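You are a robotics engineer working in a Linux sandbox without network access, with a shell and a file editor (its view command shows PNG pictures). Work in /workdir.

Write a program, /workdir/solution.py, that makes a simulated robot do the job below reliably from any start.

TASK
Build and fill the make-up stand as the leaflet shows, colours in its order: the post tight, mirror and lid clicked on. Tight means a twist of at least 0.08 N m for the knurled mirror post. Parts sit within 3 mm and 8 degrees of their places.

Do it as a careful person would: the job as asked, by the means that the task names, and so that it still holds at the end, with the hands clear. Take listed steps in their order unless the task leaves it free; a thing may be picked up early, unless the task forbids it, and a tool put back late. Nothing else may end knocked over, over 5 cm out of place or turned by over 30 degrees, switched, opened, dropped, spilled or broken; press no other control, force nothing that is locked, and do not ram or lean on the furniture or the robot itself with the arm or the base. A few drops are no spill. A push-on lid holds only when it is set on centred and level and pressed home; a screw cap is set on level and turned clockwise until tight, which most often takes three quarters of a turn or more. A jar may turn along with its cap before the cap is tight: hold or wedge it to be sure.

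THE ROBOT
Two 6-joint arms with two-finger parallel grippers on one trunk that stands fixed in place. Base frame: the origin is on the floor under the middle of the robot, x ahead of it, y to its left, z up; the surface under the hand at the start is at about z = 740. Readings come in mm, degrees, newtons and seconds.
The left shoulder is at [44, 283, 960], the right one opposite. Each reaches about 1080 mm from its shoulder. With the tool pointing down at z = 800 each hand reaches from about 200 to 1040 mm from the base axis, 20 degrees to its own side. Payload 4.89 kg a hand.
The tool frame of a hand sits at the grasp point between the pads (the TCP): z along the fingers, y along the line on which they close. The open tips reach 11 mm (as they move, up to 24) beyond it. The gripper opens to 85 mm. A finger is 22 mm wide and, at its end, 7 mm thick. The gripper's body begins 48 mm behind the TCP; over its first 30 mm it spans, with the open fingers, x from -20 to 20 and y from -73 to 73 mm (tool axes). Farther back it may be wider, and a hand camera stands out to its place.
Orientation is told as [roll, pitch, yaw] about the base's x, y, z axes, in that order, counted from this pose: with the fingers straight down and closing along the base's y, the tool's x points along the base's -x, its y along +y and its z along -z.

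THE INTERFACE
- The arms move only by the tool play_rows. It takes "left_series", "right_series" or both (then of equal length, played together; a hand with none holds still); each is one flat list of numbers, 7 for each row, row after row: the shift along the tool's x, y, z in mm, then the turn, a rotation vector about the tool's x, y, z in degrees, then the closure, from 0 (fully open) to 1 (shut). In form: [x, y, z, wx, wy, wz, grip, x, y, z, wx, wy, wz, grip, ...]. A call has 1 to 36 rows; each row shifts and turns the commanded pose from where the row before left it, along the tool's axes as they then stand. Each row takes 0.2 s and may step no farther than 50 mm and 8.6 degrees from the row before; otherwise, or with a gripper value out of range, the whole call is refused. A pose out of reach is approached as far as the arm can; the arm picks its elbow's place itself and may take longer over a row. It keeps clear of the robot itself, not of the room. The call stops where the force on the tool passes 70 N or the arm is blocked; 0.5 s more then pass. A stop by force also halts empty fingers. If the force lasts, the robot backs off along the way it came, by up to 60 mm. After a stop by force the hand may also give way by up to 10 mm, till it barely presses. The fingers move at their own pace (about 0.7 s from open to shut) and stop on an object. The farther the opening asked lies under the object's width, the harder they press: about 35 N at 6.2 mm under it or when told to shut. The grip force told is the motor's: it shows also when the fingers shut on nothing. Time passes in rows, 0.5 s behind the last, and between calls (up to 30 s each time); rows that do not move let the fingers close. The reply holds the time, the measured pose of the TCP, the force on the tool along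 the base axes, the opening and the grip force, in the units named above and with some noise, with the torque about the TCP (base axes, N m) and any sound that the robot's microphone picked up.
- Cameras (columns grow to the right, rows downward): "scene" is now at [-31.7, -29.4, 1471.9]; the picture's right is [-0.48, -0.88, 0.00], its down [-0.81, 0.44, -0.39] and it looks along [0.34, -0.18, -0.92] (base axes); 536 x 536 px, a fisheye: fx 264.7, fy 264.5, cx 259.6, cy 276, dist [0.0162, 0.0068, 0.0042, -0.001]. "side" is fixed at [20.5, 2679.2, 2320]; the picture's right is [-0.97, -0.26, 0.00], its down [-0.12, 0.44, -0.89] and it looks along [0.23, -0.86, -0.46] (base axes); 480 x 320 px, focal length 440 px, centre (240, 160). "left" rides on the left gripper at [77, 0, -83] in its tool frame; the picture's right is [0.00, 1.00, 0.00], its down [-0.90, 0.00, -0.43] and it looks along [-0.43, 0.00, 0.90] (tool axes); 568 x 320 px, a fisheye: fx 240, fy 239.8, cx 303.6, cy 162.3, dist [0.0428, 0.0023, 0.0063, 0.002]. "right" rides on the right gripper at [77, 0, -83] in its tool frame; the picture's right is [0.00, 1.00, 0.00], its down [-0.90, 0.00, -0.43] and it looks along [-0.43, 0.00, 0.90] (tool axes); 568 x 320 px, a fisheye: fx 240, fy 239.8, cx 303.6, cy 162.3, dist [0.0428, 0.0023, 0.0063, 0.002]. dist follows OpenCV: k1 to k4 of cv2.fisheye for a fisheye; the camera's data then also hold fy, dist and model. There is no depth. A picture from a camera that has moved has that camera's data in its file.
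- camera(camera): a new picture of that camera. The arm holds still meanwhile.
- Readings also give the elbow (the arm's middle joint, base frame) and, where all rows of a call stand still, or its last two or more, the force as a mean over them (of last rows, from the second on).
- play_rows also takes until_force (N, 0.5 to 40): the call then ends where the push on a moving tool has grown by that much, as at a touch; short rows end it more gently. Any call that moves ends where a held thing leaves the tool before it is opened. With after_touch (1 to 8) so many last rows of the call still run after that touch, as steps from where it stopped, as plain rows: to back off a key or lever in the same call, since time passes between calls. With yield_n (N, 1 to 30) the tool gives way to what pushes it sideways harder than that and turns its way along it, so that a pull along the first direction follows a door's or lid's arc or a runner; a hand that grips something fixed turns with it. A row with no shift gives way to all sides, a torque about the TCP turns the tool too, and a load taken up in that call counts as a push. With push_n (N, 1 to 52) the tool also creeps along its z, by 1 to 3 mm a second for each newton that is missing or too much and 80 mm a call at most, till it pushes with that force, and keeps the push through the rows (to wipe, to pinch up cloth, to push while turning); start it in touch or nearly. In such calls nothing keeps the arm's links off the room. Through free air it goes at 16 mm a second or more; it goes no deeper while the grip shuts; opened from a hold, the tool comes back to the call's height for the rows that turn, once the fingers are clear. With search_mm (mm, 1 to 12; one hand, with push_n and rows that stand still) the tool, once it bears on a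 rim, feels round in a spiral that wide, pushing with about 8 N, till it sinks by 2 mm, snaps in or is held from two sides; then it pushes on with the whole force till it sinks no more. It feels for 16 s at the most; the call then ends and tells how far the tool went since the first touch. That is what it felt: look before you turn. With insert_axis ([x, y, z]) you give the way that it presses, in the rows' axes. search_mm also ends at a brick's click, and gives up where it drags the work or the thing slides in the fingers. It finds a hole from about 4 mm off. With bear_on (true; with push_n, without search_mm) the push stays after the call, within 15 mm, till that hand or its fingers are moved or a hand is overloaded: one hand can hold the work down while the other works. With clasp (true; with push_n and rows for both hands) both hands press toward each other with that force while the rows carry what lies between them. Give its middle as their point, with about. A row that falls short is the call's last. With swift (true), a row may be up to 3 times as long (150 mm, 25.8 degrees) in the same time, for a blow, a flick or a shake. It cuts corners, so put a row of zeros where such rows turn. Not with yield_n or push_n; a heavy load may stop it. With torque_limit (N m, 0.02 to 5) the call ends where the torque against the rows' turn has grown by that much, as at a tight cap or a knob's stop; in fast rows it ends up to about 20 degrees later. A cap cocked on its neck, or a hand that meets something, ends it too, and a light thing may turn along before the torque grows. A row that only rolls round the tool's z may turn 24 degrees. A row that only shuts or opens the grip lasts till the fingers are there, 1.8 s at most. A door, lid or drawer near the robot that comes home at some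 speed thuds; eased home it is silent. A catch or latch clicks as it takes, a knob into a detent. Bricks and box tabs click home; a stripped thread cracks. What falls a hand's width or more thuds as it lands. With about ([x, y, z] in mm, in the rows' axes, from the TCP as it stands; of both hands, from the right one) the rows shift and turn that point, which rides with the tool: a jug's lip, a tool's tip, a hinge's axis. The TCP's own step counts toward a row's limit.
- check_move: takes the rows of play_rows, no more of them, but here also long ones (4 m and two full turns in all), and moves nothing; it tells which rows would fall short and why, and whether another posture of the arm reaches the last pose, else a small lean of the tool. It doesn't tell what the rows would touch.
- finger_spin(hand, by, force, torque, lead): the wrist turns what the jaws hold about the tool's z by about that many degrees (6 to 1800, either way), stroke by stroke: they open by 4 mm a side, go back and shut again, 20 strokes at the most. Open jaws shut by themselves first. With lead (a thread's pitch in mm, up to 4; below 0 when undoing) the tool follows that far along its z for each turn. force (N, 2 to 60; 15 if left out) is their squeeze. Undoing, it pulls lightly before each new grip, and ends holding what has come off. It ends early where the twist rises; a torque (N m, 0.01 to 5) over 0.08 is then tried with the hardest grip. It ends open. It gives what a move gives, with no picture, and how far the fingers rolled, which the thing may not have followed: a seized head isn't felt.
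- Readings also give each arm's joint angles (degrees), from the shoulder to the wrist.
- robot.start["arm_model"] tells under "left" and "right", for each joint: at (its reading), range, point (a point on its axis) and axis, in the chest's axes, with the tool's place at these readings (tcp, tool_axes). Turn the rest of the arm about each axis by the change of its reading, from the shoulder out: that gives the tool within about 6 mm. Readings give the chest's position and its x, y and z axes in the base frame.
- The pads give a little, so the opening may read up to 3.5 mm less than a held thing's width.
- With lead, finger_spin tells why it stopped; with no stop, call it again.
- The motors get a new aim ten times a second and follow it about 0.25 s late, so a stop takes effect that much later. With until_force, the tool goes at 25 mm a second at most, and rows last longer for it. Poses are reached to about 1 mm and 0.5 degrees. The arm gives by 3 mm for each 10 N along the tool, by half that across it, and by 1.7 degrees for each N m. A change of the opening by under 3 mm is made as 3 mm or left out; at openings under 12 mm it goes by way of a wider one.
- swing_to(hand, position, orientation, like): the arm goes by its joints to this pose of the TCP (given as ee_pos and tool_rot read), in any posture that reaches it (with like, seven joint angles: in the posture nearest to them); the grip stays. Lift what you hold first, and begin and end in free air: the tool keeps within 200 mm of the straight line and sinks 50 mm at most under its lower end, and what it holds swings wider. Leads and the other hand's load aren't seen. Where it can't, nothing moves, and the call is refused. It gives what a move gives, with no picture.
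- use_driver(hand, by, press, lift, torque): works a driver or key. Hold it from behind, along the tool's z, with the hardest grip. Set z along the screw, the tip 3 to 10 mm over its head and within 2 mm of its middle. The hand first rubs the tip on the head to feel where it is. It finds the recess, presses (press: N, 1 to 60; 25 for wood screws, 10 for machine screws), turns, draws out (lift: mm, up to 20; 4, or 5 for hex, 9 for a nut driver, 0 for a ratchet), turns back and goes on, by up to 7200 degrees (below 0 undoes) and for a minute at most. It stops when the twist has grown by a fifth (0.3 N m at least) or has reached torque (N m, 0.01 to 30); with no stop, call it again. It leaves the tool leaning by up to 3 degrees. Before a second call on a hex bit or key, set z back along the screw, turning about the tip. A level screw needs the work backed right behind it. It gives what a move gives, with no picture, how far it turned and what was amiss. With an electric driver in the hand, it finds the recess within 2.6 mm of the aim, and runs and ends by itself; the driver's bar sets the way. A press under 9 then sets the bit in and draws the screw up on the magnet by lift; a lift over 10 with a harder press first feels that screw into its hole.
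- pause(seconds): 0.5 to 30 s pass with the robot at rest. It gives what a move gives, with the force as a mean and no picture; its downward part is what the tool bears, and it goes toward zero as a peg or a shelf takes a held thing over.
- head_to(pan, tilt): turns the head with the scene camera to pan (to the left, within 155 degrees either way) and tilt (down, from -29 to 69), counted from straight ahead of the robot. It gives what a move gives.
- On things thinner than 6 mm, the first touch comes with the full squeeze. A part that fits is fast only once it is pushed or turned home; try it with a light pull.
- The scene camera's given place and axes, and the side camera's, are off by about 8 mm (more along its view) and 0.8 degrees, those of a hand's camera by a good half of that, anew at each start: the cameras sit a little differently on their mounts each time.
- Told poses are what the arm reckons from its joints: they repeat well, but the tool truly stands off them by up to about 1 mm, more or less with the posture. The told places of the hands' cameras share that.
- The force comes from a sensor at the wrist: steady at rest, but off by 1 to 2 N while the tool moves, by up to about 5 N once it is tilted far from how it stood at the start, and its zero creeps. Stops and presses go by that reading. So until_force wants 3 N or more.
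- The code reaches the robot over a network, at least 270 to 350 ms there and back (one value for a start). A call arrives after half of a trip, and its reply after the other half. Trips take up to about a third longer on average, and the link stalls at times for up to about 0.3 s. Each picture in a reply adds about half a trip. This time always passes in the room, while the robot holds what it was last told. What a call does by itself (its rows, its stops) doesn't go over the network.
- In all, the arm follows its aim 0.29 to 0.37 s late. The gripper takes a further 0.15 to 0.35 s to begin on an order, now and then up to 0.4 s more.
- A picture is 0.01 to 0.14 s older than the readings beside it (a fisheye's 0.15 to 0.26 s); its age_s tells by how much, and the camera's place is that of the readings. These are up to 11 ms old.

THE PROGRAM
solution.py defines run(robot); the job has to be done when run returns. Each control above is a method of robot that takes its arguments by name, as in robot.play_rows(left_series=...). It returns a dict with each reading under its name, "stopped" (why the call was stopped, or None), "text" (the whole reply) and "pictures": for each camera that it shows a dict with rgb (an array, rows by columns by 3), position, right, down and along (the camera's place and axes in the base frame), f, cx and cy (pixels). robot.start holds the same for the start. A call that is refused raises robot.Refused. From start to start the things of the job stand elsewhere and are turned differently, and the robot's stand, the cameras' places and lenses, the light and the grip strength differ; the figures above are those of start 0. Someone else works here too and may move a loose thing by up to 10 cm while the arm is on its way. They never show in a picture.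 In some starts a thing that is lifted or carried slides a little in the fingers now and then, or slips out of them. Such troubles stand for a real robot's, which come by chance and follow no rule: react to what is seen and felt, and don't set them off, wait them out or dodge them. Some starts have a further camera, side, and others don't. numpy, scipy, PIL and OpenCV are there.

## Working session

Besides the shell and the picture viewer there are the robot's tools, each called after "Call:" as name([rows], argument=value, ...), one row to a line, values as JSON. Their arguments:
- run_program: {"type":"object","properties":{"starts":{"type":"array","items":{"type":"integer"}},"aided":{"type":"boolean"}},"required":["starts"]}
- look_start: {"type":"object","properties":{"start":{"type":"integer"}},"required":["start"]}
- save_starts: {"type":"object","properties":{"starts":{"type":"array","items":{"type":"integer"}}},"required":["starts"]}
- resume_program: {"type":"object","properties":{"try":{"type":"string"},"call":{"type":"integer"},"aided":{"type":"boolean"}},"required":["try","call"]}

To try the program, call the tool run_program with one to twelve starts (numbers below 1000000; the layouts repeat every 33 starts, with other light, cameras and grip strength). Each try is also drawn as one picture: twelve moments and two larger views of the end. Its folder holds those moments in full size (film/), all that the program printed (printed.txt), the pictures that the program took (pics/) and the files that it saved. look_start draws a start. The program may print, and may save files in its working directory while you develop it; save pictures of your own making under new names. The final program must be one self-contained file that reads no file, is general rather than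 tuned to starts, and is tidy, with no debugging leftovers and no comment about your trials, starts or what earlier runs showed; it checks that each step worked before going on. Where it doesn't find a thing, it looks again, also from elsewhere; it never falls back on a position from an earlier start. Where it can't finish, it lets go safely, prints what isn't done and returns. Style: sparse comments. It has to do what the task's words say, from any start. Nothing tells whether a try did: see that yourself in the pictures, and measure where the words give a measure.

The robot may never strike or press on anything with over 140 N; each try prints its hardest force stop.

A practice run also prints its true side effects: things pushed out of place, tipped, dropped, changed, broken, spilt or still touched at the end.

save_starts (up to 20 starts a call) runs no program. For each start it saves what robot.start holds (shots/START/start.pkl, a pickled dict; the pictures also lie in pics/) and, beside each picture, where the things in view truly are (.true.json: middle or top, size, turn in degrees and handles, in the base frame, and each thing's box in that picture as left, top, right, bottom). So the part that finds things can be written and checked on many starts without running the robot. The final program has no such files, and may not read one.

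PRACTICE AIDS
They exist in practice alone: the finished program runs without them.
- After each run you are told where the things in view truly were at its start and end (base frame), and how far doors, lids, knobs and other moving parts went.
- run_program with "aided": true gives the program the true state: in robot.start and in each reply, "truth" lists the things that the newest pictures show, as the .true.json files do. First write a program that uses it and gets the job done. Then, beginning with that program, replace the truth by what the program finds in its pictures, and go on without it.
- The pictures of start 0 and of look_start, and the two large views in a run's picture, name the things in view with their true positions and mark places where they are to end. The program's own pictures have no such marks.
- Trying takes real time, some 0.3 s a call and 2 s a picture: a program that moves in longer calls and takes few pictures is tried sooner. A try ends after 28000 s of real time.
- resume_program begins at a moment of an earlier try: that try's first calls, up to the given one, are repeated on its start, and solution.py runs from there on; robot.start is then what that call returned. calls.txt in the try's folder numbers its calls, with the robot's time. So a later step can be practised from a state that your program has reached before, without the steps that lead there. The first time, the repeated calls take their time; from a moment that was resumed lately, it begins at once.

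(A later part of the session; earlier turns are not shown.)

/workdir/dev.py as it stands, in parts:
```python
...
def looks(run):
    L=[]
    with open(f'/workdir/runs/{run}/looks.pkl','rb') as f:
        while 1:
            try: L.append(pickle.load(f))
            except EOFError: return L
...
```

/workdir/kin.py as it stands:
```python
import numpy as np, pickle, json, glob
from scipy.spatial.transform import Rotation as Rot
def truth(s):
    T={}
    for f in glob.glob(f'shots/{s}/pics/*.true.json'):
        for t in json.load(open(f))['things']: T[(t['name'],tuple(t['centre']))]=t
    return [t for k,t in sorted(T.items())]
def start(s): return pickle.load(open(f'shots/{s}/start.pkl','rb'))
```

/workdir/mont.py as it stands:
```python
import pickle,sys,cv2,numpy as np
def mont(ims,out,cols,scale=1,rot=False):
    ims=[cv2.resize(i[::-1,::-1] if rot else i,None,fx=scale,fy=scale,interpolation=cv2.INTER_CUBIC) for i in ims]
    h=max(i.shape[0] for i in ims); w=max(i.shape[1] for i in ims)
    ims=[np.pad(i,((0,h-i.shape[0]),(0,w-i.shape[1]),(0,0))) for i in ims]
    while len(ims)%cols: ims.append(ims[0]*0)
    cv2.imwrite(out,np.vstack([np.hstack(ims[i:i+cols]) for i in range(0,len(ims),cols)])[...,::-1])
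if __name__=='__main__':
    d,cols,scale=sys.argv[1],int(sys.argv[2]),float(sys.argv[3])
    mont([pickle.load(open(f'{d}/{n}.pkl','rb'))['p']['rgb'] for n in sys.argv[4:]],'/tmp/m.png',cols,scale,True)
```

```bash
cd /workdir; cat src/b_view.py; cut -c1-230 runs/014_start49/log.txt | awk '/TRIAL first short divider ok \[ 0.2/{f=1} f' | head -120
```

```text
# ---------------------------------------------------------------- pictures

class View:
    """One picture of a hand camera. The mount is that camera's correction, shared by all its views."""

    def __init__(self, picture, mount, tool, width):
        left, _, right = np.linalg.svd(np.array([picture[k] for k in ("right", "down", "along")], float).T)
        self.told, self.mount = pose(picture["position"], left @ right), mount
        self.focal = np.array([picture["f"], picture.get("fy", picture["f"])])
        self.middle, self.dist = np.array([picture["cx"], picture["cy"]]), picture["dist"]
        self.hand = Thing("hand", hand_shape(round(width)), tool)
        self.raw = np.asarray(picture["rgb"])
        self.limit = np.array(self.raw.shape[1::-1]) - 1

    @property
    def camera(self):
        return self.told @ self.mount

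    @property
    def eye(self):
        return self.camera[:3, 3]

    def bend(self, theta):
        square, k = theta * theta, self.dist
        return 1 + square * (k[0] + square * (k[1] + square * (k[2] + square * k[3])))

    def project(self, points, camera=None):
        camera = self.camera if camera is None else camera
        local = (points - camera[:3, 3]) @ camera[:3, :3]
        across = np.hypot(local[..., 0], local[..., 1]) + 1e-9
        theta = np.minimum(np.arctan2(across, local[..., 2]), 1.6)
        return self.middle + self.focal * local[..., :2] * (theta * self.bend(theta) / across)[..., None]

    def rays(self, pixels):
        flat = (pixels - self.middle) / self.focal
        theta = bent = norm(flat)
        for _ in range(5):
            theta = bent / self.bend(theta)
        return np.concatenate([unit(flat) * np.sin(theta)[..., None], np.cos(theta)[..., None]], -1) @ self.camera[:3, :3].T

    def inside(self, pixels, margin=3):
        return ((pixels > margin) & (pixels < self.limit - margin)).all(-1) & (
            norm((pixels - self.middle) / self.focal) < 1.15)

    def grid(self, step):
        return np.stack(np.meshgrid(*[np.arange(0.0, n + 1, step) for n in self.limit]), -1)

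    def image(self):
        """The picture divided by the table's colour."""
        pixels = self.grid(4).reshape(-1, 2)
        rays = self.rays(pixels)
        spots = self.eye + rays * ((TABLE - self.eye[2]) / np.minimum(rays[:, 2], -1e-3))[:, None]
        values = self.raw[::4, ::4].reshape(-1, 3).astype(np.float32)
        plain = (np.ptp(values, axis=1) < 0.22 * values.max(1)) & (values.min(1) > 60) & self.inside(pixels)
        on_table = plain & (np.abs(spots[:, 0] - 820) < 240) & (np.abs(spots[:, 1]) < 600)
        white = np.median(values[on_table if on_table.sum() > 100 else plain], 0) if plain.any() else 170
        return (self.raw / white).astype(np.float32)

    def likeness(self):
        """For each colour and pixel, from 0 to 255: how well it suits, shaded or not, next to the best."""
        def traits(rgb):
            return -np.diff(np.log(rgb + 0.05)), np.log(rgb.max(-1) + 0.15)
        (chroma, light), (chromas, lights) = traits(self.image), traits(TINTS.astype(np.float32))
        depth = norm(chromas)
        heading = np.arctan2(chromas[:, 1], chromas[:, 0])
        along = (chroma @ [np.cos(heading), np.sin(heading)] - depth) / (0.07 + 0.22 * depth)
        across = chroma @ [-np.sin(heading), np.cos(heading)] / (0.06 + 0.05 * depth)
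        lighter = (light[..., None] - lights) / 0.3
        misfit = np.moveaxis(along ** 2 + across ** 2 + (lighter - 0.7 * np.clip(lighter, -2.5, 0)) ** 2, -1, 0).copy()
        misfit[COLOURS.index("glass")] = least = np.minimum(misfit.min(0), 12)
        return (255 * np.exp((least - misfit) / 5)).astype(np.uint8)

    def hidden(self):
        grid = self.grid(3)
        owner = cast([self.hand], self.eye, self.rays(grid.reshape(-1, 2)))[3].reshape(grid.shape[:2])
        mask = ((owner == 0) | ~self.inside(grid)).astype(np.uint8)
        return cv2.dilate(cv2.resize(mask, self.raw.shape[1::-1]), np.ones((3, 3))) > 0

    def sample(self, pixels):
        grid = pixels.astype(np.float32).reshape(len(pixels), -1, 2)
        values = cv2.remap(self.image, grid, None, cv2.INTER_CUBIC, borderMode=cv2.BORDER_REPLICATE)
        return values.reshape(pixels.shape[:-1] + (3,))


CONTRAST = np.array([[0.25, 0.25, 0.2], [1.2, -1.2, 0], [0, 1, -1]]).T


def match_edges(view, thing, scene, reach):
    """Finds the thing's edges in a picture, up to reach pixels from where they are expected.

    Gives the points on the thing, the edges' normals in the picture, by how much they miss, how clearly they show,
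    and the clarity at every half pixel across them."""
    eye, scene = view.eye, scene + [view.hand]
    points, tangents = thing.shape.outline(apply(inv(thing.at), eye))
    stride = max(1, int(norm(thing.centre - eye) * len(points) ** 0.5 / 2500))
    points, tangents = apply(thing.at, points[::stride]), tangents[::stride] @ thing.at[:3, :3].T
    pixels = view.project(points)
    along = view.project(points + tangents) - pixels
    keep = view.inside(pixels) & (norm(along) * norm(points - eye) > 0.3 * view.focal[0])
    keep[keep] = cast(scene, eye, unit(points[keep] - eye))[0] > norm(points[keep] - eye) - 1.5
    points, pixels, along = points[keep], pixels[keep], unit(along[keep])
    across = along[:, ::-1] * [1, -1]
    sides = view.rays(pixels + np.array([-0.8, 0.8, -2.5, 2.5])[:, None, None] * across)
    depth, normal, colour, owner = (a.reshape(4, len(points), *a.shape[1:]) for a in cast(scene, eye, sides.reshape(-1, 3)))
    behind = depth[:2] > depth[1::-1] + 6
    shade = (0.72 + 0.28 * normal[:2, :, 2]) * np.where(behind & (colour[0] == colour[1]), 0.8, 1)
    expected = np.diff(TINTS[colour[:2]] * shade[..., None], axis=0)[0] @ CONTRAST
    nook = (colour[0] == colour[1]) & ~behind.any(0) & (depth[:2].mean(0) < norm(points - eye))
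    keep = (norm(expected) > 0.035) & (owner != len(scene) - 1).all(0) & ~nook
    points, pixels, along, across, expected = (a[keep] for a in (points, pixels, along, across, expected))
    if not len(points):
        return points, across, np.zeros(0), np.zeros(0), np.zeros((0, 4 * reach + 1))
    steps = np.arange(-reach - 1.5, reach + 1.6, 0.5)
    lines = pixels[:, None] + steps[:, None] * across[:, None]
    profile = sum(view.sample(lines + k * along[:, None]) for k in (-1, 0, 1)) @ CONTRAST / 3
    slope = ((profile[:, 4:] - profile[:, :-4]) * unit(expected)[:, None]).sum(-1)
    before, middle, after, steps = slope[:, :-2], slope[:, 1:-1], slope[:, 2:], steps[3:-3]
    clarity = np.clip(middle / (0.02 + 0.35 * norm(expected))[:, None], 0, 1.5) * (middle >= np.maximum(before, after))
    best = np.arange(len(points)), (clarity * np.exp(-(steps / reach) ** 2)).argmax(1)
    offset = steps[best[1]] + 0.25 * (after - before)[best] / np.maximum((2 * middle - before - after)[best], 1e-3)
    return points, across, np.clip(offset, -reach, reach), np.minimum(clarity[best], 1), np.minimum(clarity, 1)


def edge_slopes(view, points, across, frame):
    """How far the edges move in the picture for shifts along, and turns about, the frame's axes."""
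    rate = ((view.project(points[:, None] + 0.1 * np.eye(3)) - view.project(points)[:, None]) * across[:, None]).sum(-1) / 0.1
    return np.hstack([rate @ frame[:3, :3], np.radians(np.cross(points - frame[:3, 3], rate)) @ frame[:3, :3]])


def twist(frame, change):
    """The motion that shifts and turns by the six numbers of change along the frame's axes."""
    return frame @ pose(change[:3], rot(change[3:])) @ inv(frame)


FLAT = (30, 30, 0.001, 0.001, 0.001, 20)
FREE = (10, 10, 10, 15, 15, 15)
SETTLED = (2, 2, 1.5, 2, 2, 2)
IN_HAND = (0.4, 1.5, 0.5, 0.3, 0.3, 0.5)


def fit(views, scene, groups, reaches=(5, 3, 2), mounts=()):
    """Moves each group (things, frame, slack along the frame's six axes), and the mounts, onto the pictures' edges."""
    slack = np.concatenate([group[2] for group in groups] + [(8, 8, 12, 1, 1, 1)] * len(mounts))
    total = np.zeros(len(slack))
    for reach in reaches:
        slopes, misses, weights = [], [], []
        for view, (i, (things, frame, _)) in itertools.product(views, enumerate(groups)):
            for thing in things:
                points, across, miss, clarity, _ = match_edges(view, thing, scene, reach)
                slope = np.zeros((len(points), len(slack)))
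                for j, axes, sign in [(i, frame, 1)] + [
                        (len(groups) + k, view.camera, -1) for k, mount in enumerate(mounts) if mount is view.mount]:
                    slope[:, 6 * j:6 * j + 6] = sign * edge_slopes(view, points, across, axes)
                slopes.append(slope)
                misses.append(miss)
                weights.append(clarity ** 2)
        slope, miss, weight = np.vstack(slopes), np.concatenate(misses), np.concatenate(weights)
        change = np.zeros(len(slack))
        for scale in reach * np.array([1, 0.6, 0.4, 0.3, 0.25, 0.25]):
            heavy = slope.T * (0.3 * weight / (1 + ((miss - slope @ change) / scale) ** 2) ** 2)
            change = np.linalg.solve(heavy @ slope + np.diag(slack ** -2.0), heavy @ miss - total / slack ** 2)
        total += change
        for (things, frame, _), part in zip(groups, change.reshape(-1, 6)):
            for thing in things:
                thing.at = twist(frame, part) @ thing.at
        for mount, part in zip(mounts, change.reshape(-1, 6)[len(groups):]):
            mount[:] = mount @ twist(np.eye(4), part)


def best_nudge(view, scene, things):
    """Of all small moves over the table, the one that lays most of the things' edges on edges of the picture."""
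    frame, span = pose(things[0].centre), np.arange(-14, 15)
    changes = np.stack(np.meshgrid(span, span, 0, 0, 0, 0.4 * span * (not is_round(things[0]))), -1).reshape(-1, 6)
    changes, votes = np.unique(changes, axis=0), 0
    for thing in things:
        points, across, _, _, clarity = (a[::2] for a in match_edges(view, thing, scene, 36))
        index = np.rint(2 * edge_slopes(view, points, across, frame) @ changes.T).clip(-72, 72).astype(np.int16) + 72
        votes = votes + np.take_along_axis(maximum_filter1d(clarity, 5), index, 1).sum(0)
    return twist(frame, changes[np.argmax(votes)])


def support(views, scene, things):
    """The share of the things' edges that the pictures show where they are expected."""
    seen = []
    for view, thing in itertools.product(views, things):
        _, _, miss, clarity, _ = match_edges(view, thing, scene, 2)
        seen.append(clarity * np.exp(-(miss / 1.3) ** 2))
    seen = np.concatenate(seen)
    return seen.sum() / (len(seen) + 5)
TRIAL first short divider ok [ 0.2   0.38 -0.25] 1.2 0.5 -19.0
place first short divider right 1.5 yaw -5 [ 740.58 -105.63  754.  ]
  look 43 right 847.4 [ 759.  -107.1  846.4]
  track base 0.72 [-1.4  -0.35  0.  ]
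  look 44 right 851.6 [ 758.  -107.6  829.9]
  track base 0.72 [ 0.32 -0.11  0.  ]
   right 878.7 [ 756.9 -115.7  809.1] [ 0.7 -1.1  1.4] 4.0 []
  lowered [ 0.56 -8.06 -0.2 ]
   right 914.8 [ 758.2 -107.4  793.2] [ 0.2 -1.1  0.7] 4.0 []
  lowered [-0.01  0.32 -0.1 ]
  look 45 right 920.6 [ 758.1 -107.4  838.4]
  track base 0.66 [-1.01  0.4   0.  ]
  seated first short divider 0.21 -0.4 [ 0.75  0.3  -0.11] 0.2
  look 46 right 927.9 [ 744.4 -120.5  880.2]
  look 47 right 933.7 [ 726.4 -112.6  880.2]
  look 48 right 939.5 [731.2 -93.6 880.5]
  seated first short divider 0.64 0.02 [ 0.38 -0.25  0.05] 0.2
pick second short divider left 3.5 tilt 0 yaw 78 [858.69 243.3  786.17]
  resync [ 2.9 -0.8  2. ]
  resync [-0.09 -0.9   1.53]
  look 49 left 955.4 [858.7 243.3 821.6]
  track rack 0.56 [-1.14  0.5   0.  ]
  gripped 4.0 [-0.1  -0.05 -0.03] [ 0.1  0.8 -0.4]
place second short divider left 1.9 yaw -5 [741.71 -69.58 754.  ]
  look 50 left 971.8 [759.  -71.5 845.7]
  track base 0.67 [ 0.08 -1.14  0.  ]
  look 51 left 976.1 [758.9 -71.9 828.4]
  track base 0.71 [ 0.13 -0.03  0.  ]
   left 1003.3 [759.9 -79.3 809.3] [-0.3  0.1  0.9] 4.0 []
  lowered [-0.09 -8.17 -1.1 ]
   left 1037.8 [760.1 -71.1 806.7] [-0.2  1.3  1. ] 4.0 []
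  lowered [  0.51   0.01 -13.4 ]
TRIAL second short divider the second short divider does not go in [-0.64 -0.77 -0.42] 0 0 -18.0
place second short divider left 0.7 yaw 0 [700. 300. 740.]
  look 52 left 1048.8 [718.7 301.5 802.8]
  look 53 left 1052.8 [718.5 301.6 786. ]
  settle [-0.39 -1.12 -3.8 ] [-0.1   0.2   0.34]
  settle [-0.29 -0.82 -0.5 ] [-0.1   0.2   0.34]
  settle [-0.39 -0.82 -0.5 ] [-0.1   0.2   0.34]
   left 1058.8 [718.3 300.7 780.8] [0.  0.7 0.3] 4.0 []
  lowered [-0.19  0.22 -2.6 ]
pick second short divider left 3.1 tilt 0 yaw 0 [718.   300.   778.17]
  look 54 left 1066.3 [717.6 299.6 813. ]
  track second short divider 0.93 [ 0.38 -0.09  0.  ]
  gripped 4.0 [ 0.27 -0.4  -0.03] [-0.4  0.2 -0.4]
place second short divider left 1.5 yaw -5 [741.82 -70.82 754.  ]
  resync [-1.47 -0.49 -0.7 ]
  look 55 left 1084.5 [759.9 -72.1 845.7]
  track base 0.68 [1.21 0.57 0.  ]
  look 56 left 1088.8 [760.9 -71.5 828.8]
  track base 0.69 [ 0.1  -0.04  0.  ]
   left 1116.4 [760.7 -79.9 808.7] [-0.1  0.9  0.8] 4.0 []
  lowered [-0.8  -7.84 -0.73]
   left 1151.0 [760.9 -72.  806. ] [-0.2  0.9 -0.2] 4.0 []
  lowered [  0.18   0.04 -13.3 ]
TRIAL second short divider the second short divider does not go in [0.74 0.92 0.19] 0.2 2.1 -18.0
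place second short divider left 0.8 yaw 0 [700. 300. 740.]
  resync [0.33 0.82 1.81]
  look 57 left 1164.9 [718.1 300.5 801.9]
  look 58 left 1168.8 [718.3 300.4 785.4]
  settle [-0.13  0.31 -3.21] [-0.1   0.13 -0.08]
  settle [-0.03  0.21 -0.41] [-0.1   0.13 -0.08]
   left 1172.8 [718.1 300.6 778.5] [0.9 0.7 0.1] 4.0 []
  lowered [ 0.09 -0.11 -0.31]
pick second short divider left 3.1 tilt 0 yaw 0 [718.   300.   778.17]
  look 59 left 1180.8 [717.3 300.4 813.5]
  track second short divider 0.93 [ 0.2  -0.06  0.  ]
  gripped 4.0 [ 0.8   0.14 -0.03] [-0.1  0.7 -1.1]
place second short divider left 1.7 yaw -5 [743.24 -70.21 754.  ]
  look 60 left 1196.6 [759.7 -71.5 846.6]
  track base 0.7 [-0.32 -0.69  0.  ]
  look 61 left 1200.9 [758.9 -71.5 829.7]
  track base 0.72 [0.12 0.18 0.  ]
   left 1228.2 [757.6 -80.  808.2] [ 0.4  0.3 -0.1] 4.0 []
  lowered [ 1.55 -8.02 -0.  ]
   left 1262.7 [760.4 -72.3 807.6] [1.4 0.4 0.3] 4.0 []
  lowered [ -0.57  -0.1  -15.4 ]
TRIAL second short divider the second short divider does not go in [0.21 0.35 0.11] 0 0 -17.0
place second short divider left 0.7 yaw 0 [700. 300. 740.]
  look 62 left 1273.9 [717.8 301.5 801.7]
  look 63 left 1277.8 [717.9 301.5 785. ]
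  settle [-0.7  -0.81 -2.81] [-0.2  -0.3   0.13]
  settle [-0.8  -0.61 -0.31] [-0.2  -0.3   0.13]
  settle [-0.6   0.19  0.59] [-0.2  -0.3   0.13]
   left 1284.4 [716.8 301.1 778. ] [0.9 0.6 0.2] 4.0 []
  lowered [0.4  0.41 0.19]
pick second short divider left 3.1 tilt 0 yaw 0 [718.   300.   778.17]
  look 64 left 1292.3 [718.2 300.3 813.7]
  track second short divider 0.92 [-0.83  0.51  0.  ]
  gripped 4.0 [ 0.17  0.24 -0.43] [ 0.   0.4 -0.8]
place second short divider left 1.5 yaw -5 [742.91 -70.81 754.  ]
  look 65 left 1308.3 [759.4 -72.5 846.8]
  track base 0.68 [-0.54 -0.43  0.  ]
  look 66 left 1312.6 [759.4 -72.5 830.1]
  track base 0.7 [-0.05  0.23  0.  ]
   left 1340.2 [756.4 -79.1 808. ] [0.2 0.  0.8] 4.0 []
  lowered [ 1.18 -7.93 -1.44]
   left 1374.5 [757.7 -71.3 807.8] [0.6 0.3 1.6] 4.0 []
  lowered [  0.02  -0.04 -15.81]
TRIAL second short divider the second short divider does not go in [ 1.31 -0.78 -0.26] 2.0 -2.3 -17.0
place second short divider left 0.9 yaw 0 [700. 300. 740.]
  look 67 left 1385.5 [718.1 300.8 802.4]
  look 68 left 1389.5 [717.9 300.8 785.9]
  settle [-0.56 -0.29 -3.31] [ 0.1  -0.42  0.24]
  settle [-0.96  0.01 -0.21] [ 0.1  -0.42  0.24]
  settle [ 0.14 -0.69 -0.11] [ 0.1  -0.42  0.24]
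   left 1395.9 [717.1 300.  778. ] [0.5 0.3 0.2] 4.0 []
  lowered [ 0.27 -0.51  0.58]
pick second short divider left 3.1 tilt 0 yaw 0 [718.   300.   778.17]
  look 69 left 1402.6 [717.9 300.  813.2]
  track second short divider 0.92 [-0.25 -0.38  0.  ]
  gripped 4.0 [-0.34  0.49  0.07] [ 0.   0.2 -0.5]
place second short divider left 1.5 yaw -5 [742.28 -71.04 754.  ]
  look 70 left 1418.4 [759.7 -72.8 846.3]
  track base 0.67 [-2.32  0.93  0.  ]
  look 71 left 1422.7 [758.  -71.8 829.5]
  track base 0.69 [0.25 0.11 0.  ]
   left 1450.1 [757.4 -78.7 808. ] [1.1 0.5 0.5] 4.0 []
  lowered [ 0.27 -7.66  0.1 ]
   left 1486.3 [758.3 -71.  792.1] [ 0.8  1.1 -0.1] 4.0 []
```

```bash
cd /workdir; cut -c1-200 runs/014_start35/log.txt | grep -v '^   rate' | awk '/TRIAL long divider ok \[-1.07/{f=1} f' | head -90; cat sh.py tv.py tr.sh
```

```text
TRIAL long divider ok [-1.07 -0.38  0.48] 0.8 1.9 -0.0
place long divider left 1.2 yaw -86 [821.91 -11.32 754.  ]
  look 33 left 510.4 [820.8 -11.4 826.7]
  track base 0.77 [-0.58  1.68  0.  ]
  look 34 left 514.4 [820.6 -10.3 809.9]
  track base 0.77 [ 0.11 -0.3   0.  ]
   left 520.9 [812.5 -11.3 802.7] [1.2 0.6 1.2] 4.0 []
  lowered [-0.51 -7.8   0.09]
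   left 556.8 [819.7  -7.9 786.7] [0.6 0.3 1.8] 4.0 []
  lowered [ 2.4  -0.39  0.08]
  look 35 left 562.4 [819.8  -7.7 831.2]
  track base 0.74 [-0.7   3.21  0.  ]
  seated long divider 0.44 0.12 [-3.09 -0.03 -0.08] 0.3
  resync [ 1.3  0.6 -1.4]
  resync [-2.34  2.2   2.4 ]
  look 36 right 579.2 [826.9 -23.9 880.2]
  look 37 right 584.9 [808.7 -16.7 880.2]
  look 38 right 590.6 [812.6   2.2 879.8]
  seated long divider 0.49 -0.23 [-0.69 -0.38 -0.48] 0.7
pick first short divider left 3.5 tilt 0 yaw 79 [922.87 308.7  786.17]
  resync [ 2.4 -1.  -0.1]
  look 39 left 604.2 [922.7 309.7 822.6]
  track rack 0.4 [ 0.27  0.22 -0.  ]
locate rack 0.31 (array([884., 214., 749.]), 0)
  gripped 4.0 [-1.41 -0.58 -1.73] [0.4 0.6 0.9]
  resync [0.84 1.67 1.43]
place first short divider left 2.0 yaw 4 [819.29  -6.71 754.  ]
   left 618.5 [922.7 308.5 890.8] [0.1 0.2 0.1] 0.0 ['stopped in row 5 (left hand): the held thing left the tool; the commanded pose is now the measured one']
TROUBLE the first short divider slipped out of the fingers
  look 40 left 623.3 [914.  275.3 930. ]
  look 41 left 628.9 [903.6 291.8 929.9]
  look 42 left 634.7 [918.3 304.8 930.4]
locate first short divider 0.58 (array([795.,  20., 789.]), 138)
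  look 43 left 645.7 [786.    7.5 930.1]
  look 44 left 651.4 [782.1  26.1 930. ]
  look 45 left 657.1 [800.   34.  930.2]
locate first short divider 0.06 (array([919., 292., 763.]), 0)
  resync [-1.2 -1.2 -0.4]
  look 46 left 668.4 [ 600.1  329.8 1019.5]
  look 47 left 672.9 [ 620.1   59.6 1019.5]
  look 48 left 678.7 [790.  150.1 978.8]
  look 49 left 687.6 [829.6 400.4 978.7]
  look 50 right 695.9 [ 601.  -330.4 1019.6]
  resync [ 1.9 -0.6 -2.1]
  look 51 right 702.8 [ 620.   -59.7 1019.9]
  look 52 right 708.7 [ 790.1 -150.2  980.1]
  look 53 right 717.6 [ 830.  -399.7  980.1]
locate first short divider -0.07 (array([920., 292., 763.]), 0)
  look 54 right 725.1 [ 890.2 -146.9  929.9]
  look 55 right 730.8 [ 873.5 -137.2  930.1]
  look 56 right 736.5 [ 880.5 -119.3  930.3]
locate first short divider 0.06 (array([823.,  15., 773.]), 13)
  look 57 right 747.6 [ 711.3 -159.6  929.8]
  look 58 right 753.3 [ 694.  -150.2  930. ]
  look 59 right 759.0 [ 699.4 -131.3  930. ]
locate first short divider 0.08 (array([920., 291., 763.]), 0)
  look 60 left 769.3 [861.7 114.2 929. ]
  look 61 left 776.4 [855.7 132.7 928.7]
  look 62 left 782.0 [872.3 141.9 929. ]
locate first short divider 0.31 (array([826.,  26., 769.]), 180)
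  look 63 left 793.1 [816.5  13.8 928.9]
  resync [-0.74  0.28 -1.7 ]
  look 64 left 801.4 [812.6  32.7 930.4]
  look 65 left 807.0 [830.8  40.6 930.7]
locate first short divider 0.23 (array([838., 283., 763.]), 174)
  look 66 left 817.9 [682.  102.9 931.1]
  look 67 left 823.5 [677.9 121.7 930.8]
  look 68 left 829.2 [695.3 130.1 930.9]
locate first short divider 0.15 (array([895., 295., 781.]), 69)
TROUBLE the first short divider can't be found
  look 69 left 842.1 [914.4 276.7 930.5]
  resync [-0.13  1.59  0.4 ]
  look 70 left 850.4 [903.9 291.5 930.3]
  look 71 left 856.1 [919.4 304.4 930.5]
locate first short divider 0.55 (array([888., 300., 763.]), 156)
TROUBLE the first short divider can't be taken
TROUBLE the first short divider can't be taken
TROUBLE the first short divider can't be taken
TROUBLE the first short divider can't be taken
TROUBLE the first short divider can't be taken
TROUBLE the first short divider can't be taken
TROUBLE the first short divider can't be taken
TROUBLE the first short divider can't be taken
TROUBLE the first short divider can't be taken
TROUBLE the first short divider can't be taken
TROUBLE the first short divider can't be taken
TROUBLE the first short divider can't be taken
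TROUBLE the first short divider can't be taken
TROUBLE the first short divider can't be taken
TROUBLE the first short divider can't be taken
"""sh.py run cols k x0 x1 y0 y1 idx... : crops of looks with overlays (negative idx = no overlay)"""
from dev import *
L=looks(sys.argv[1]);cols,k,x0,x1,y0,y1=map(int,sys.argv[2:8]);ims=[]
for i in sys.argv[8:]:
    d=L[abs(int(i))];v=view_of(d);W=world_of(d)
    im=overlay(v,[] if i[0]=='-' else W.scene(),k,False)
    ims.append(flip(im[y0*k:y1*k,x0*k:x1*k]))
mont(ims,'/tmp/m.png',cols)
"""tv.py run i j : truth against belief (before the look) for held thing and base"""
from dev import *
NAMES={'bamboo stand base':'base','black brush cup':'cup','teal cotton pot':'pot','knurled mirror post':'post','round stand mirror':'mirror','bamboo pot lid':'lid'}
def true_of(d,name,W):
    c=[t for t in d['truth'] or [] if name.endswith(NAMES.get(t['name'],t['name'].replace(' nail','')))]
    return min(c,key=lambda t:norm(np.array(t['centre'])-W.things[name].centre)) if c and W.things[name].at is not None else None
if __name__=='__main__':
  L=looks(sys.argv[1])
  for i in range(int(sys.argv[2]),int(sys.argv[3])+1):
    d=L[i];W=world_of(d);out=[i,d['side'][0]]
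    for n in ['base']+([d['held'][0]] if d['held'] else [])+sys.argv[4:]:
        t=true_of(d,n,W)
        if t: T=W.things[n];out+=[n[:9],((np.array(t['centre'])-T.centre)@d['tool'][:3,:3]).round(1),round((t['yaw']-yaw_of(T.at)+90)%180-90,1),'tilt',t['tilt'],round(angle(T.at[:3,2],Z)),'|']
    print(*out)
#!/bin/bash
# tr.sh run : troubles of all starts of a run
for d in runs/$1_*; do echo "== $d picks $(grep -c ^pick $d/log.txt)"; grep -n 'TROUBLE\|knocked\|^short\|^handover\|Traceback' $d/log.txt | sed 's/TROUBLE the//' | cut -c1-${2:-70} | tr '\n' ';'; echo; done
```

```bash
cd /workdir; python sh.py 014_start35 2 2 60 560 0 320 -39 -40 -41 -42 70 71 && python tv.py 014_start35 39 42 "first short divider"; python - <<'E'
from dev import *
L=looks('014_start35')
for i in (39,42,70):
    print(i,[(t['name'],np.round(t['centre']),t['yaw'],t['tilt']) for t in L[i]['truth'] if 'divider' in t['name'] or 'rack' in t['name']])
E
```

```text
39 l base [-0.8 -0.5 -0.2] 0.2 tilt 0 0 | first sho [-0.5  2.5  0. ] 0.2 tilt 6 0 |
40 l base [-0.9 -0.4 -0.1] 0.2 tilt 0 0 |
41 l base [-0.5  0.8 -0.1] 0.2 tilt 0 0 |
42 l base [ 0.7  0.7 -0.2] 0.2 tilt 0 0 |
39 [('long divider', array([820.,  -6., 769.]), 94.0, 0), ('short divider', array([917., 292., 763.]), -101.0, 6), ('short divider', array([874., 301., 763.]), -101.0, 0), ('short divider', array([833., 309., 763.]), -101.0, 4)]
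42 [('long divider', array([820.,  -6., 769.]), 94.0, 0), ('short divider', array([909., 298., 756.]), -102.0, 113), ('short divider', array([876., 301., 763.]), -101.0, 0), ('short divider', array([834., 309., 763.]), -101.0, 0)]
70 [('long divider', array([820.,  -6., 769.]), 94.0, 0), ('short divider', array([909., 298., 756.]), -102.0, 113), ('short divider', array([876., 301., 763.]), -101.0, 0), ('short divider', array([834., 309., 763.]), -101.0, 0)]
```

View /tmp/m.png

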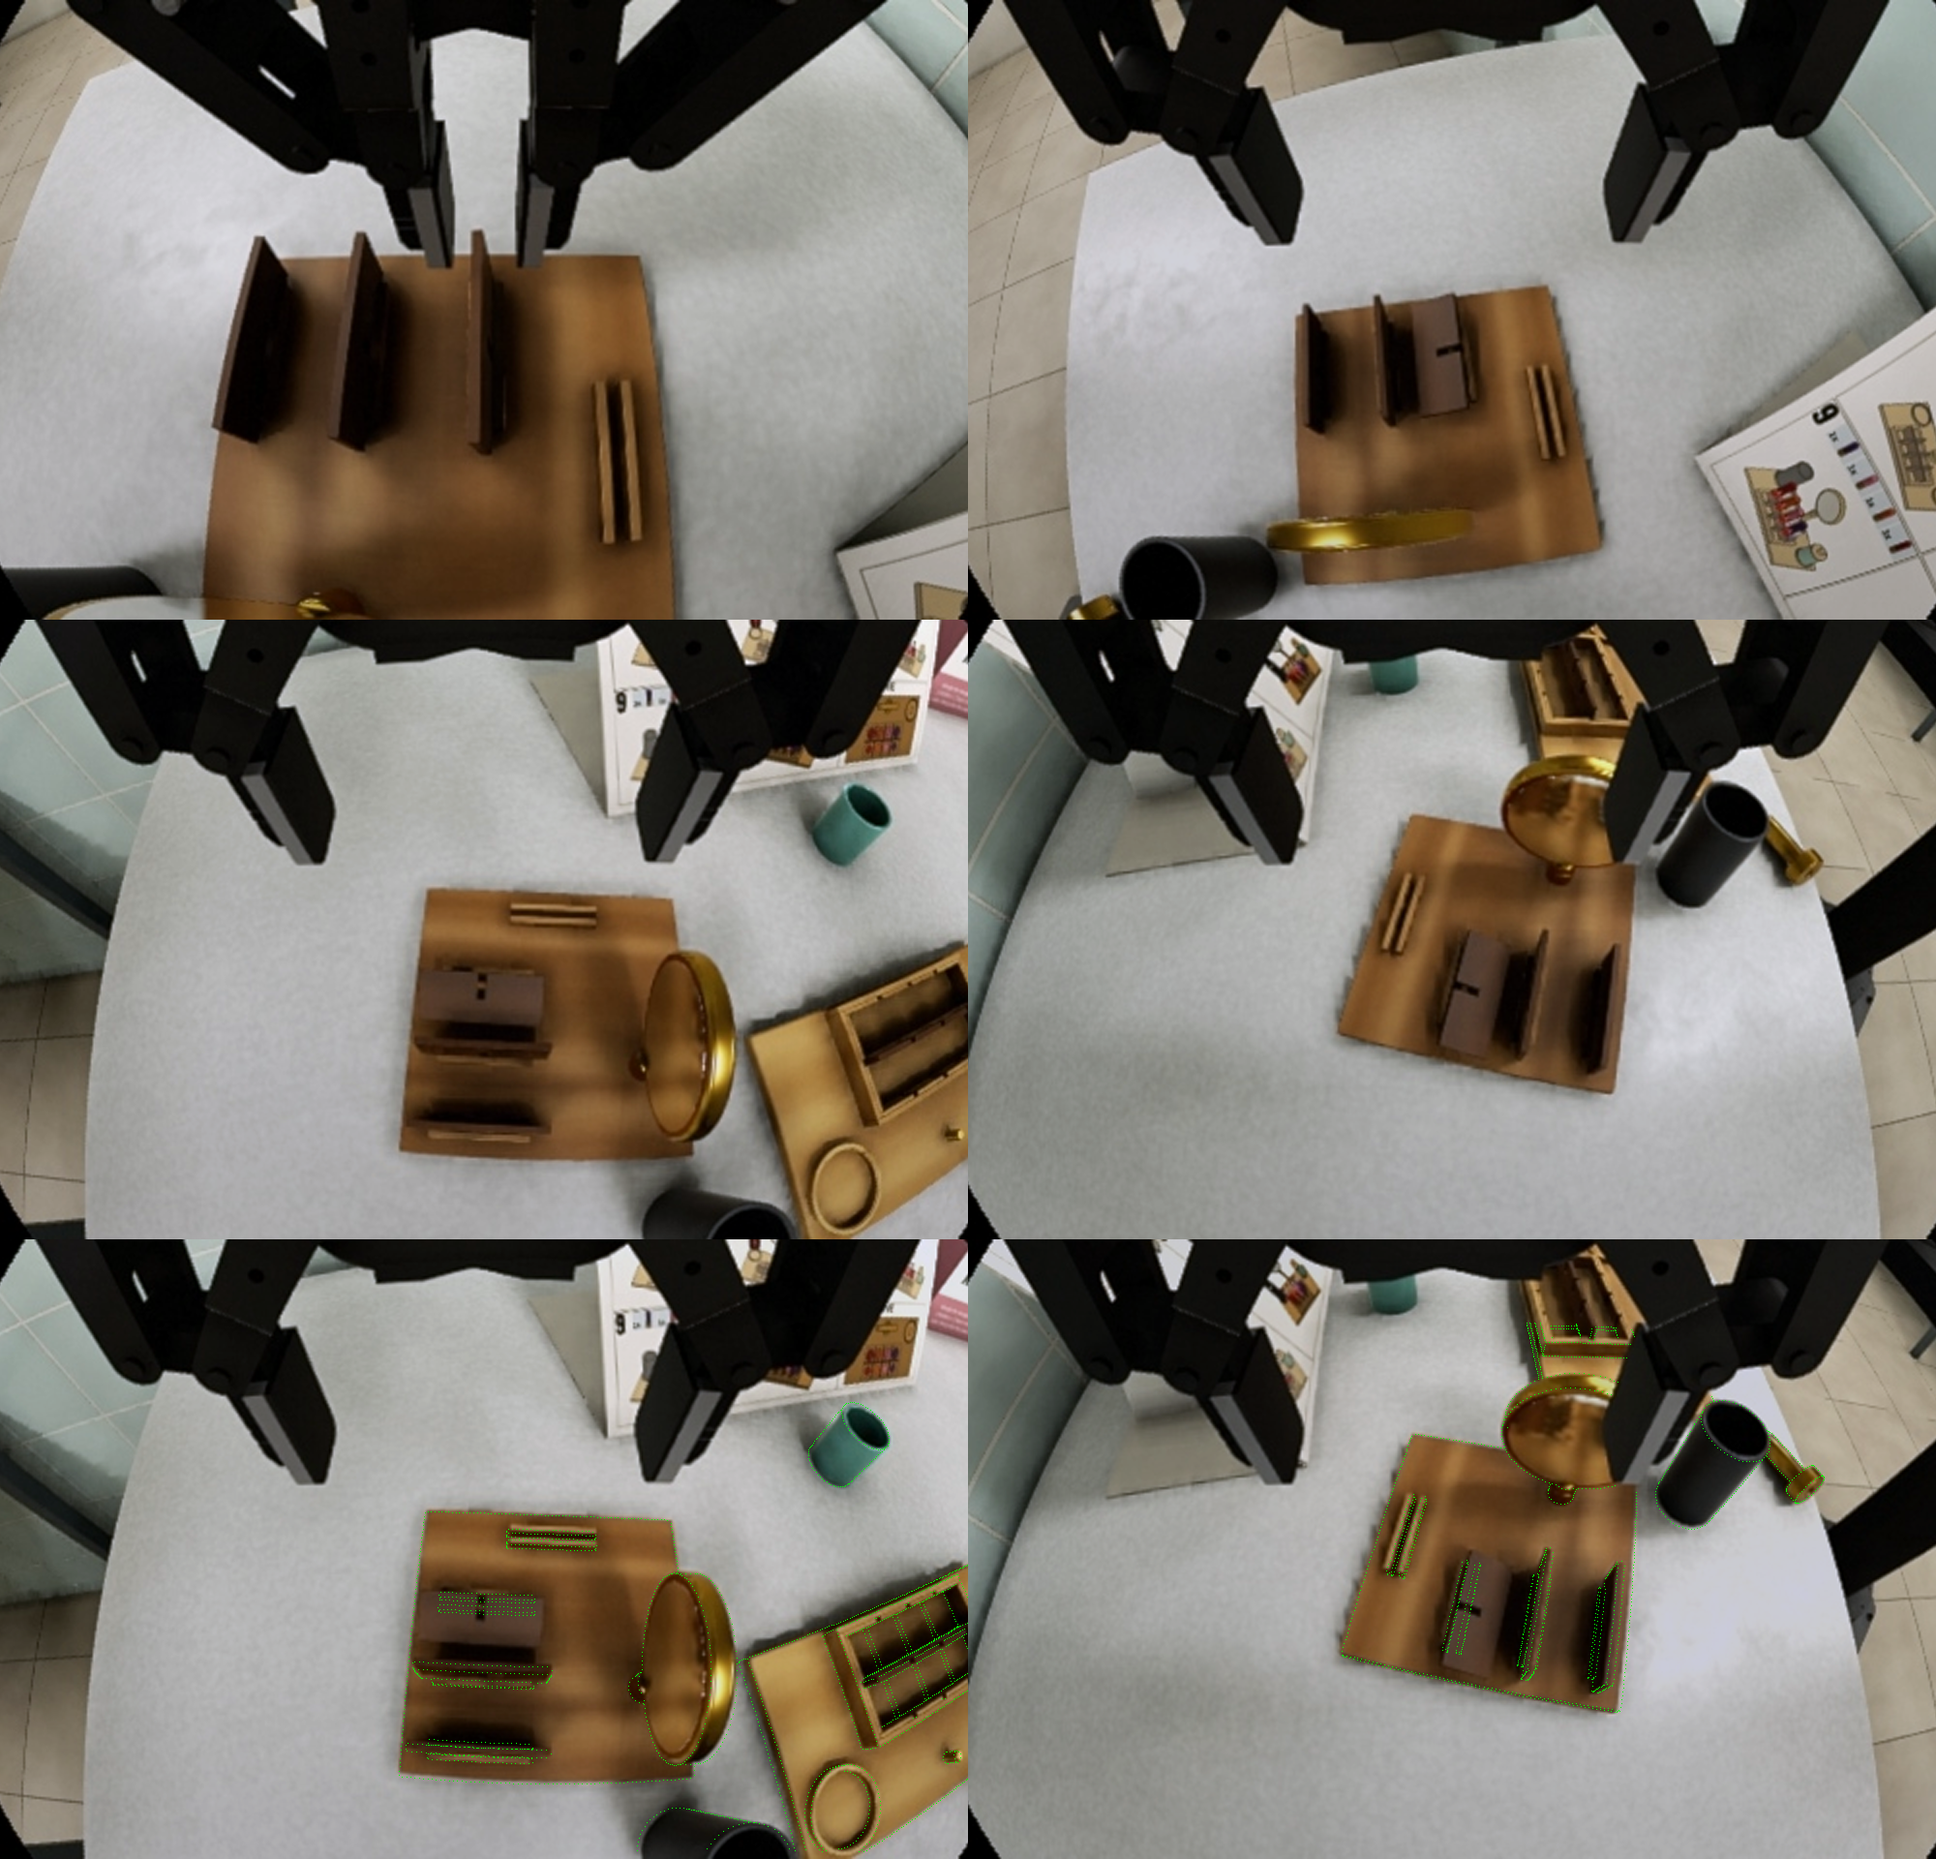

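```bash
cd /workdir; for d in runs/*; do [ -f $d/log.txt ] && { n=$(grep -c '^pick' $d/log.txt); echo -n "${d#runs/}:$n "; }; done; echo; grep -B1 'slipped out' runs/*/log.txt | grep -v '^--' | sed 's/runs\///; s/log.txt//' | cut -c1-130
```

```text
008_start12:19 008_start20:9 008_start31:1 009_start0:23 009_start13:7 009_start4:25 012_start33:11 012_start45:19 012_start46:22 013_start33:25 013_start35:29 013_start36:4 013_start39:20 013_start43:21 013_start49:31 014_start35:6 014_start36:11 014_start49:11 
008_start12/-   right 999.4 [730.5  -7.9 866.3] [ 0.2  0.3 -0.8] 13.6 ['stopped in row 13 (right hand): the held thing left the to
008_start12/:LOST the purple lipstick slipped out of the fingers
008_start20/-   left 467.8 [793.5 229.1 861. ] [ 0.4 -1.2  4. ] 38.4 ['stopped in row 12 (left hand): the held thing left the tool
008_start20/:LOST the cup slipped out of the fingers
009_start4/-   right 543.4 [707.9  56.9 864.5] [0.2 0.5 0.5] 9.5 ['stopped in row 5 (right hand): the held thing left the tool; th
009_start4/:LOST the post slipped out of the fingers
009_start4/-   right 994.4 [ 788.7 -207.7  836. ] [-0.1  0.1  0.2] 9.2 ['stopped in row 1 (right hand): the held thing left the to
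009_start4/:LOST the red polish slipped out of the fingers
009_start4/-   right 1208.1 [ 705.2 -363.6  941.2] [ 0.  -0.4  0.6] 13.7 ['stopped in row 6 (right hand): the held thing left the 
009_start4/:LOST the red lipstick slipped out of the fingers
013_start33/-   right 885.4 [694.4 195.6 951. ] [-0.8 -0.5 -0.1] 4.7 ['stopped in row 5 (right hand): the held thing left the tool
013_start33/:TROUBLE the mirror slipped out of the fingers
013_start39/-   left 751.8 [723.5 112.4 862.8] [ 0.3 -0.3  0.2] 41.2 ['stopped in row 19 (left hand): the held thing left the tool
013_start39/:TROUBLE the cup slipped out of the fingers
013_start49/-   left 388.6 [732.1 190.  896.3] [-0.3  0.3 -1. ] 0.0 ['heard: thud', 'stopped in row 10 (left hand): the held thing
013_start49/:TROUBLE the second short divider slipped out of the fingers
013_start49/-   left 429.6 [723.8 212.5 966.5] [-0.5  0.6 -1.3] 22.8 ['heard: thud', 'stopped in row 9 (left hand): the held thing
013_start49/:TROUBLE the second short divider slipped out of the fingers
014_start35/-   left 618.5 [922.7 308.5 890.8] [0.1 0.2 0.1] 0.0 ['stopped in row 5 (left hand): the held thing left the tool; the
014_start35/:TROUBLE the first short divider slipped out of the fingers
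```

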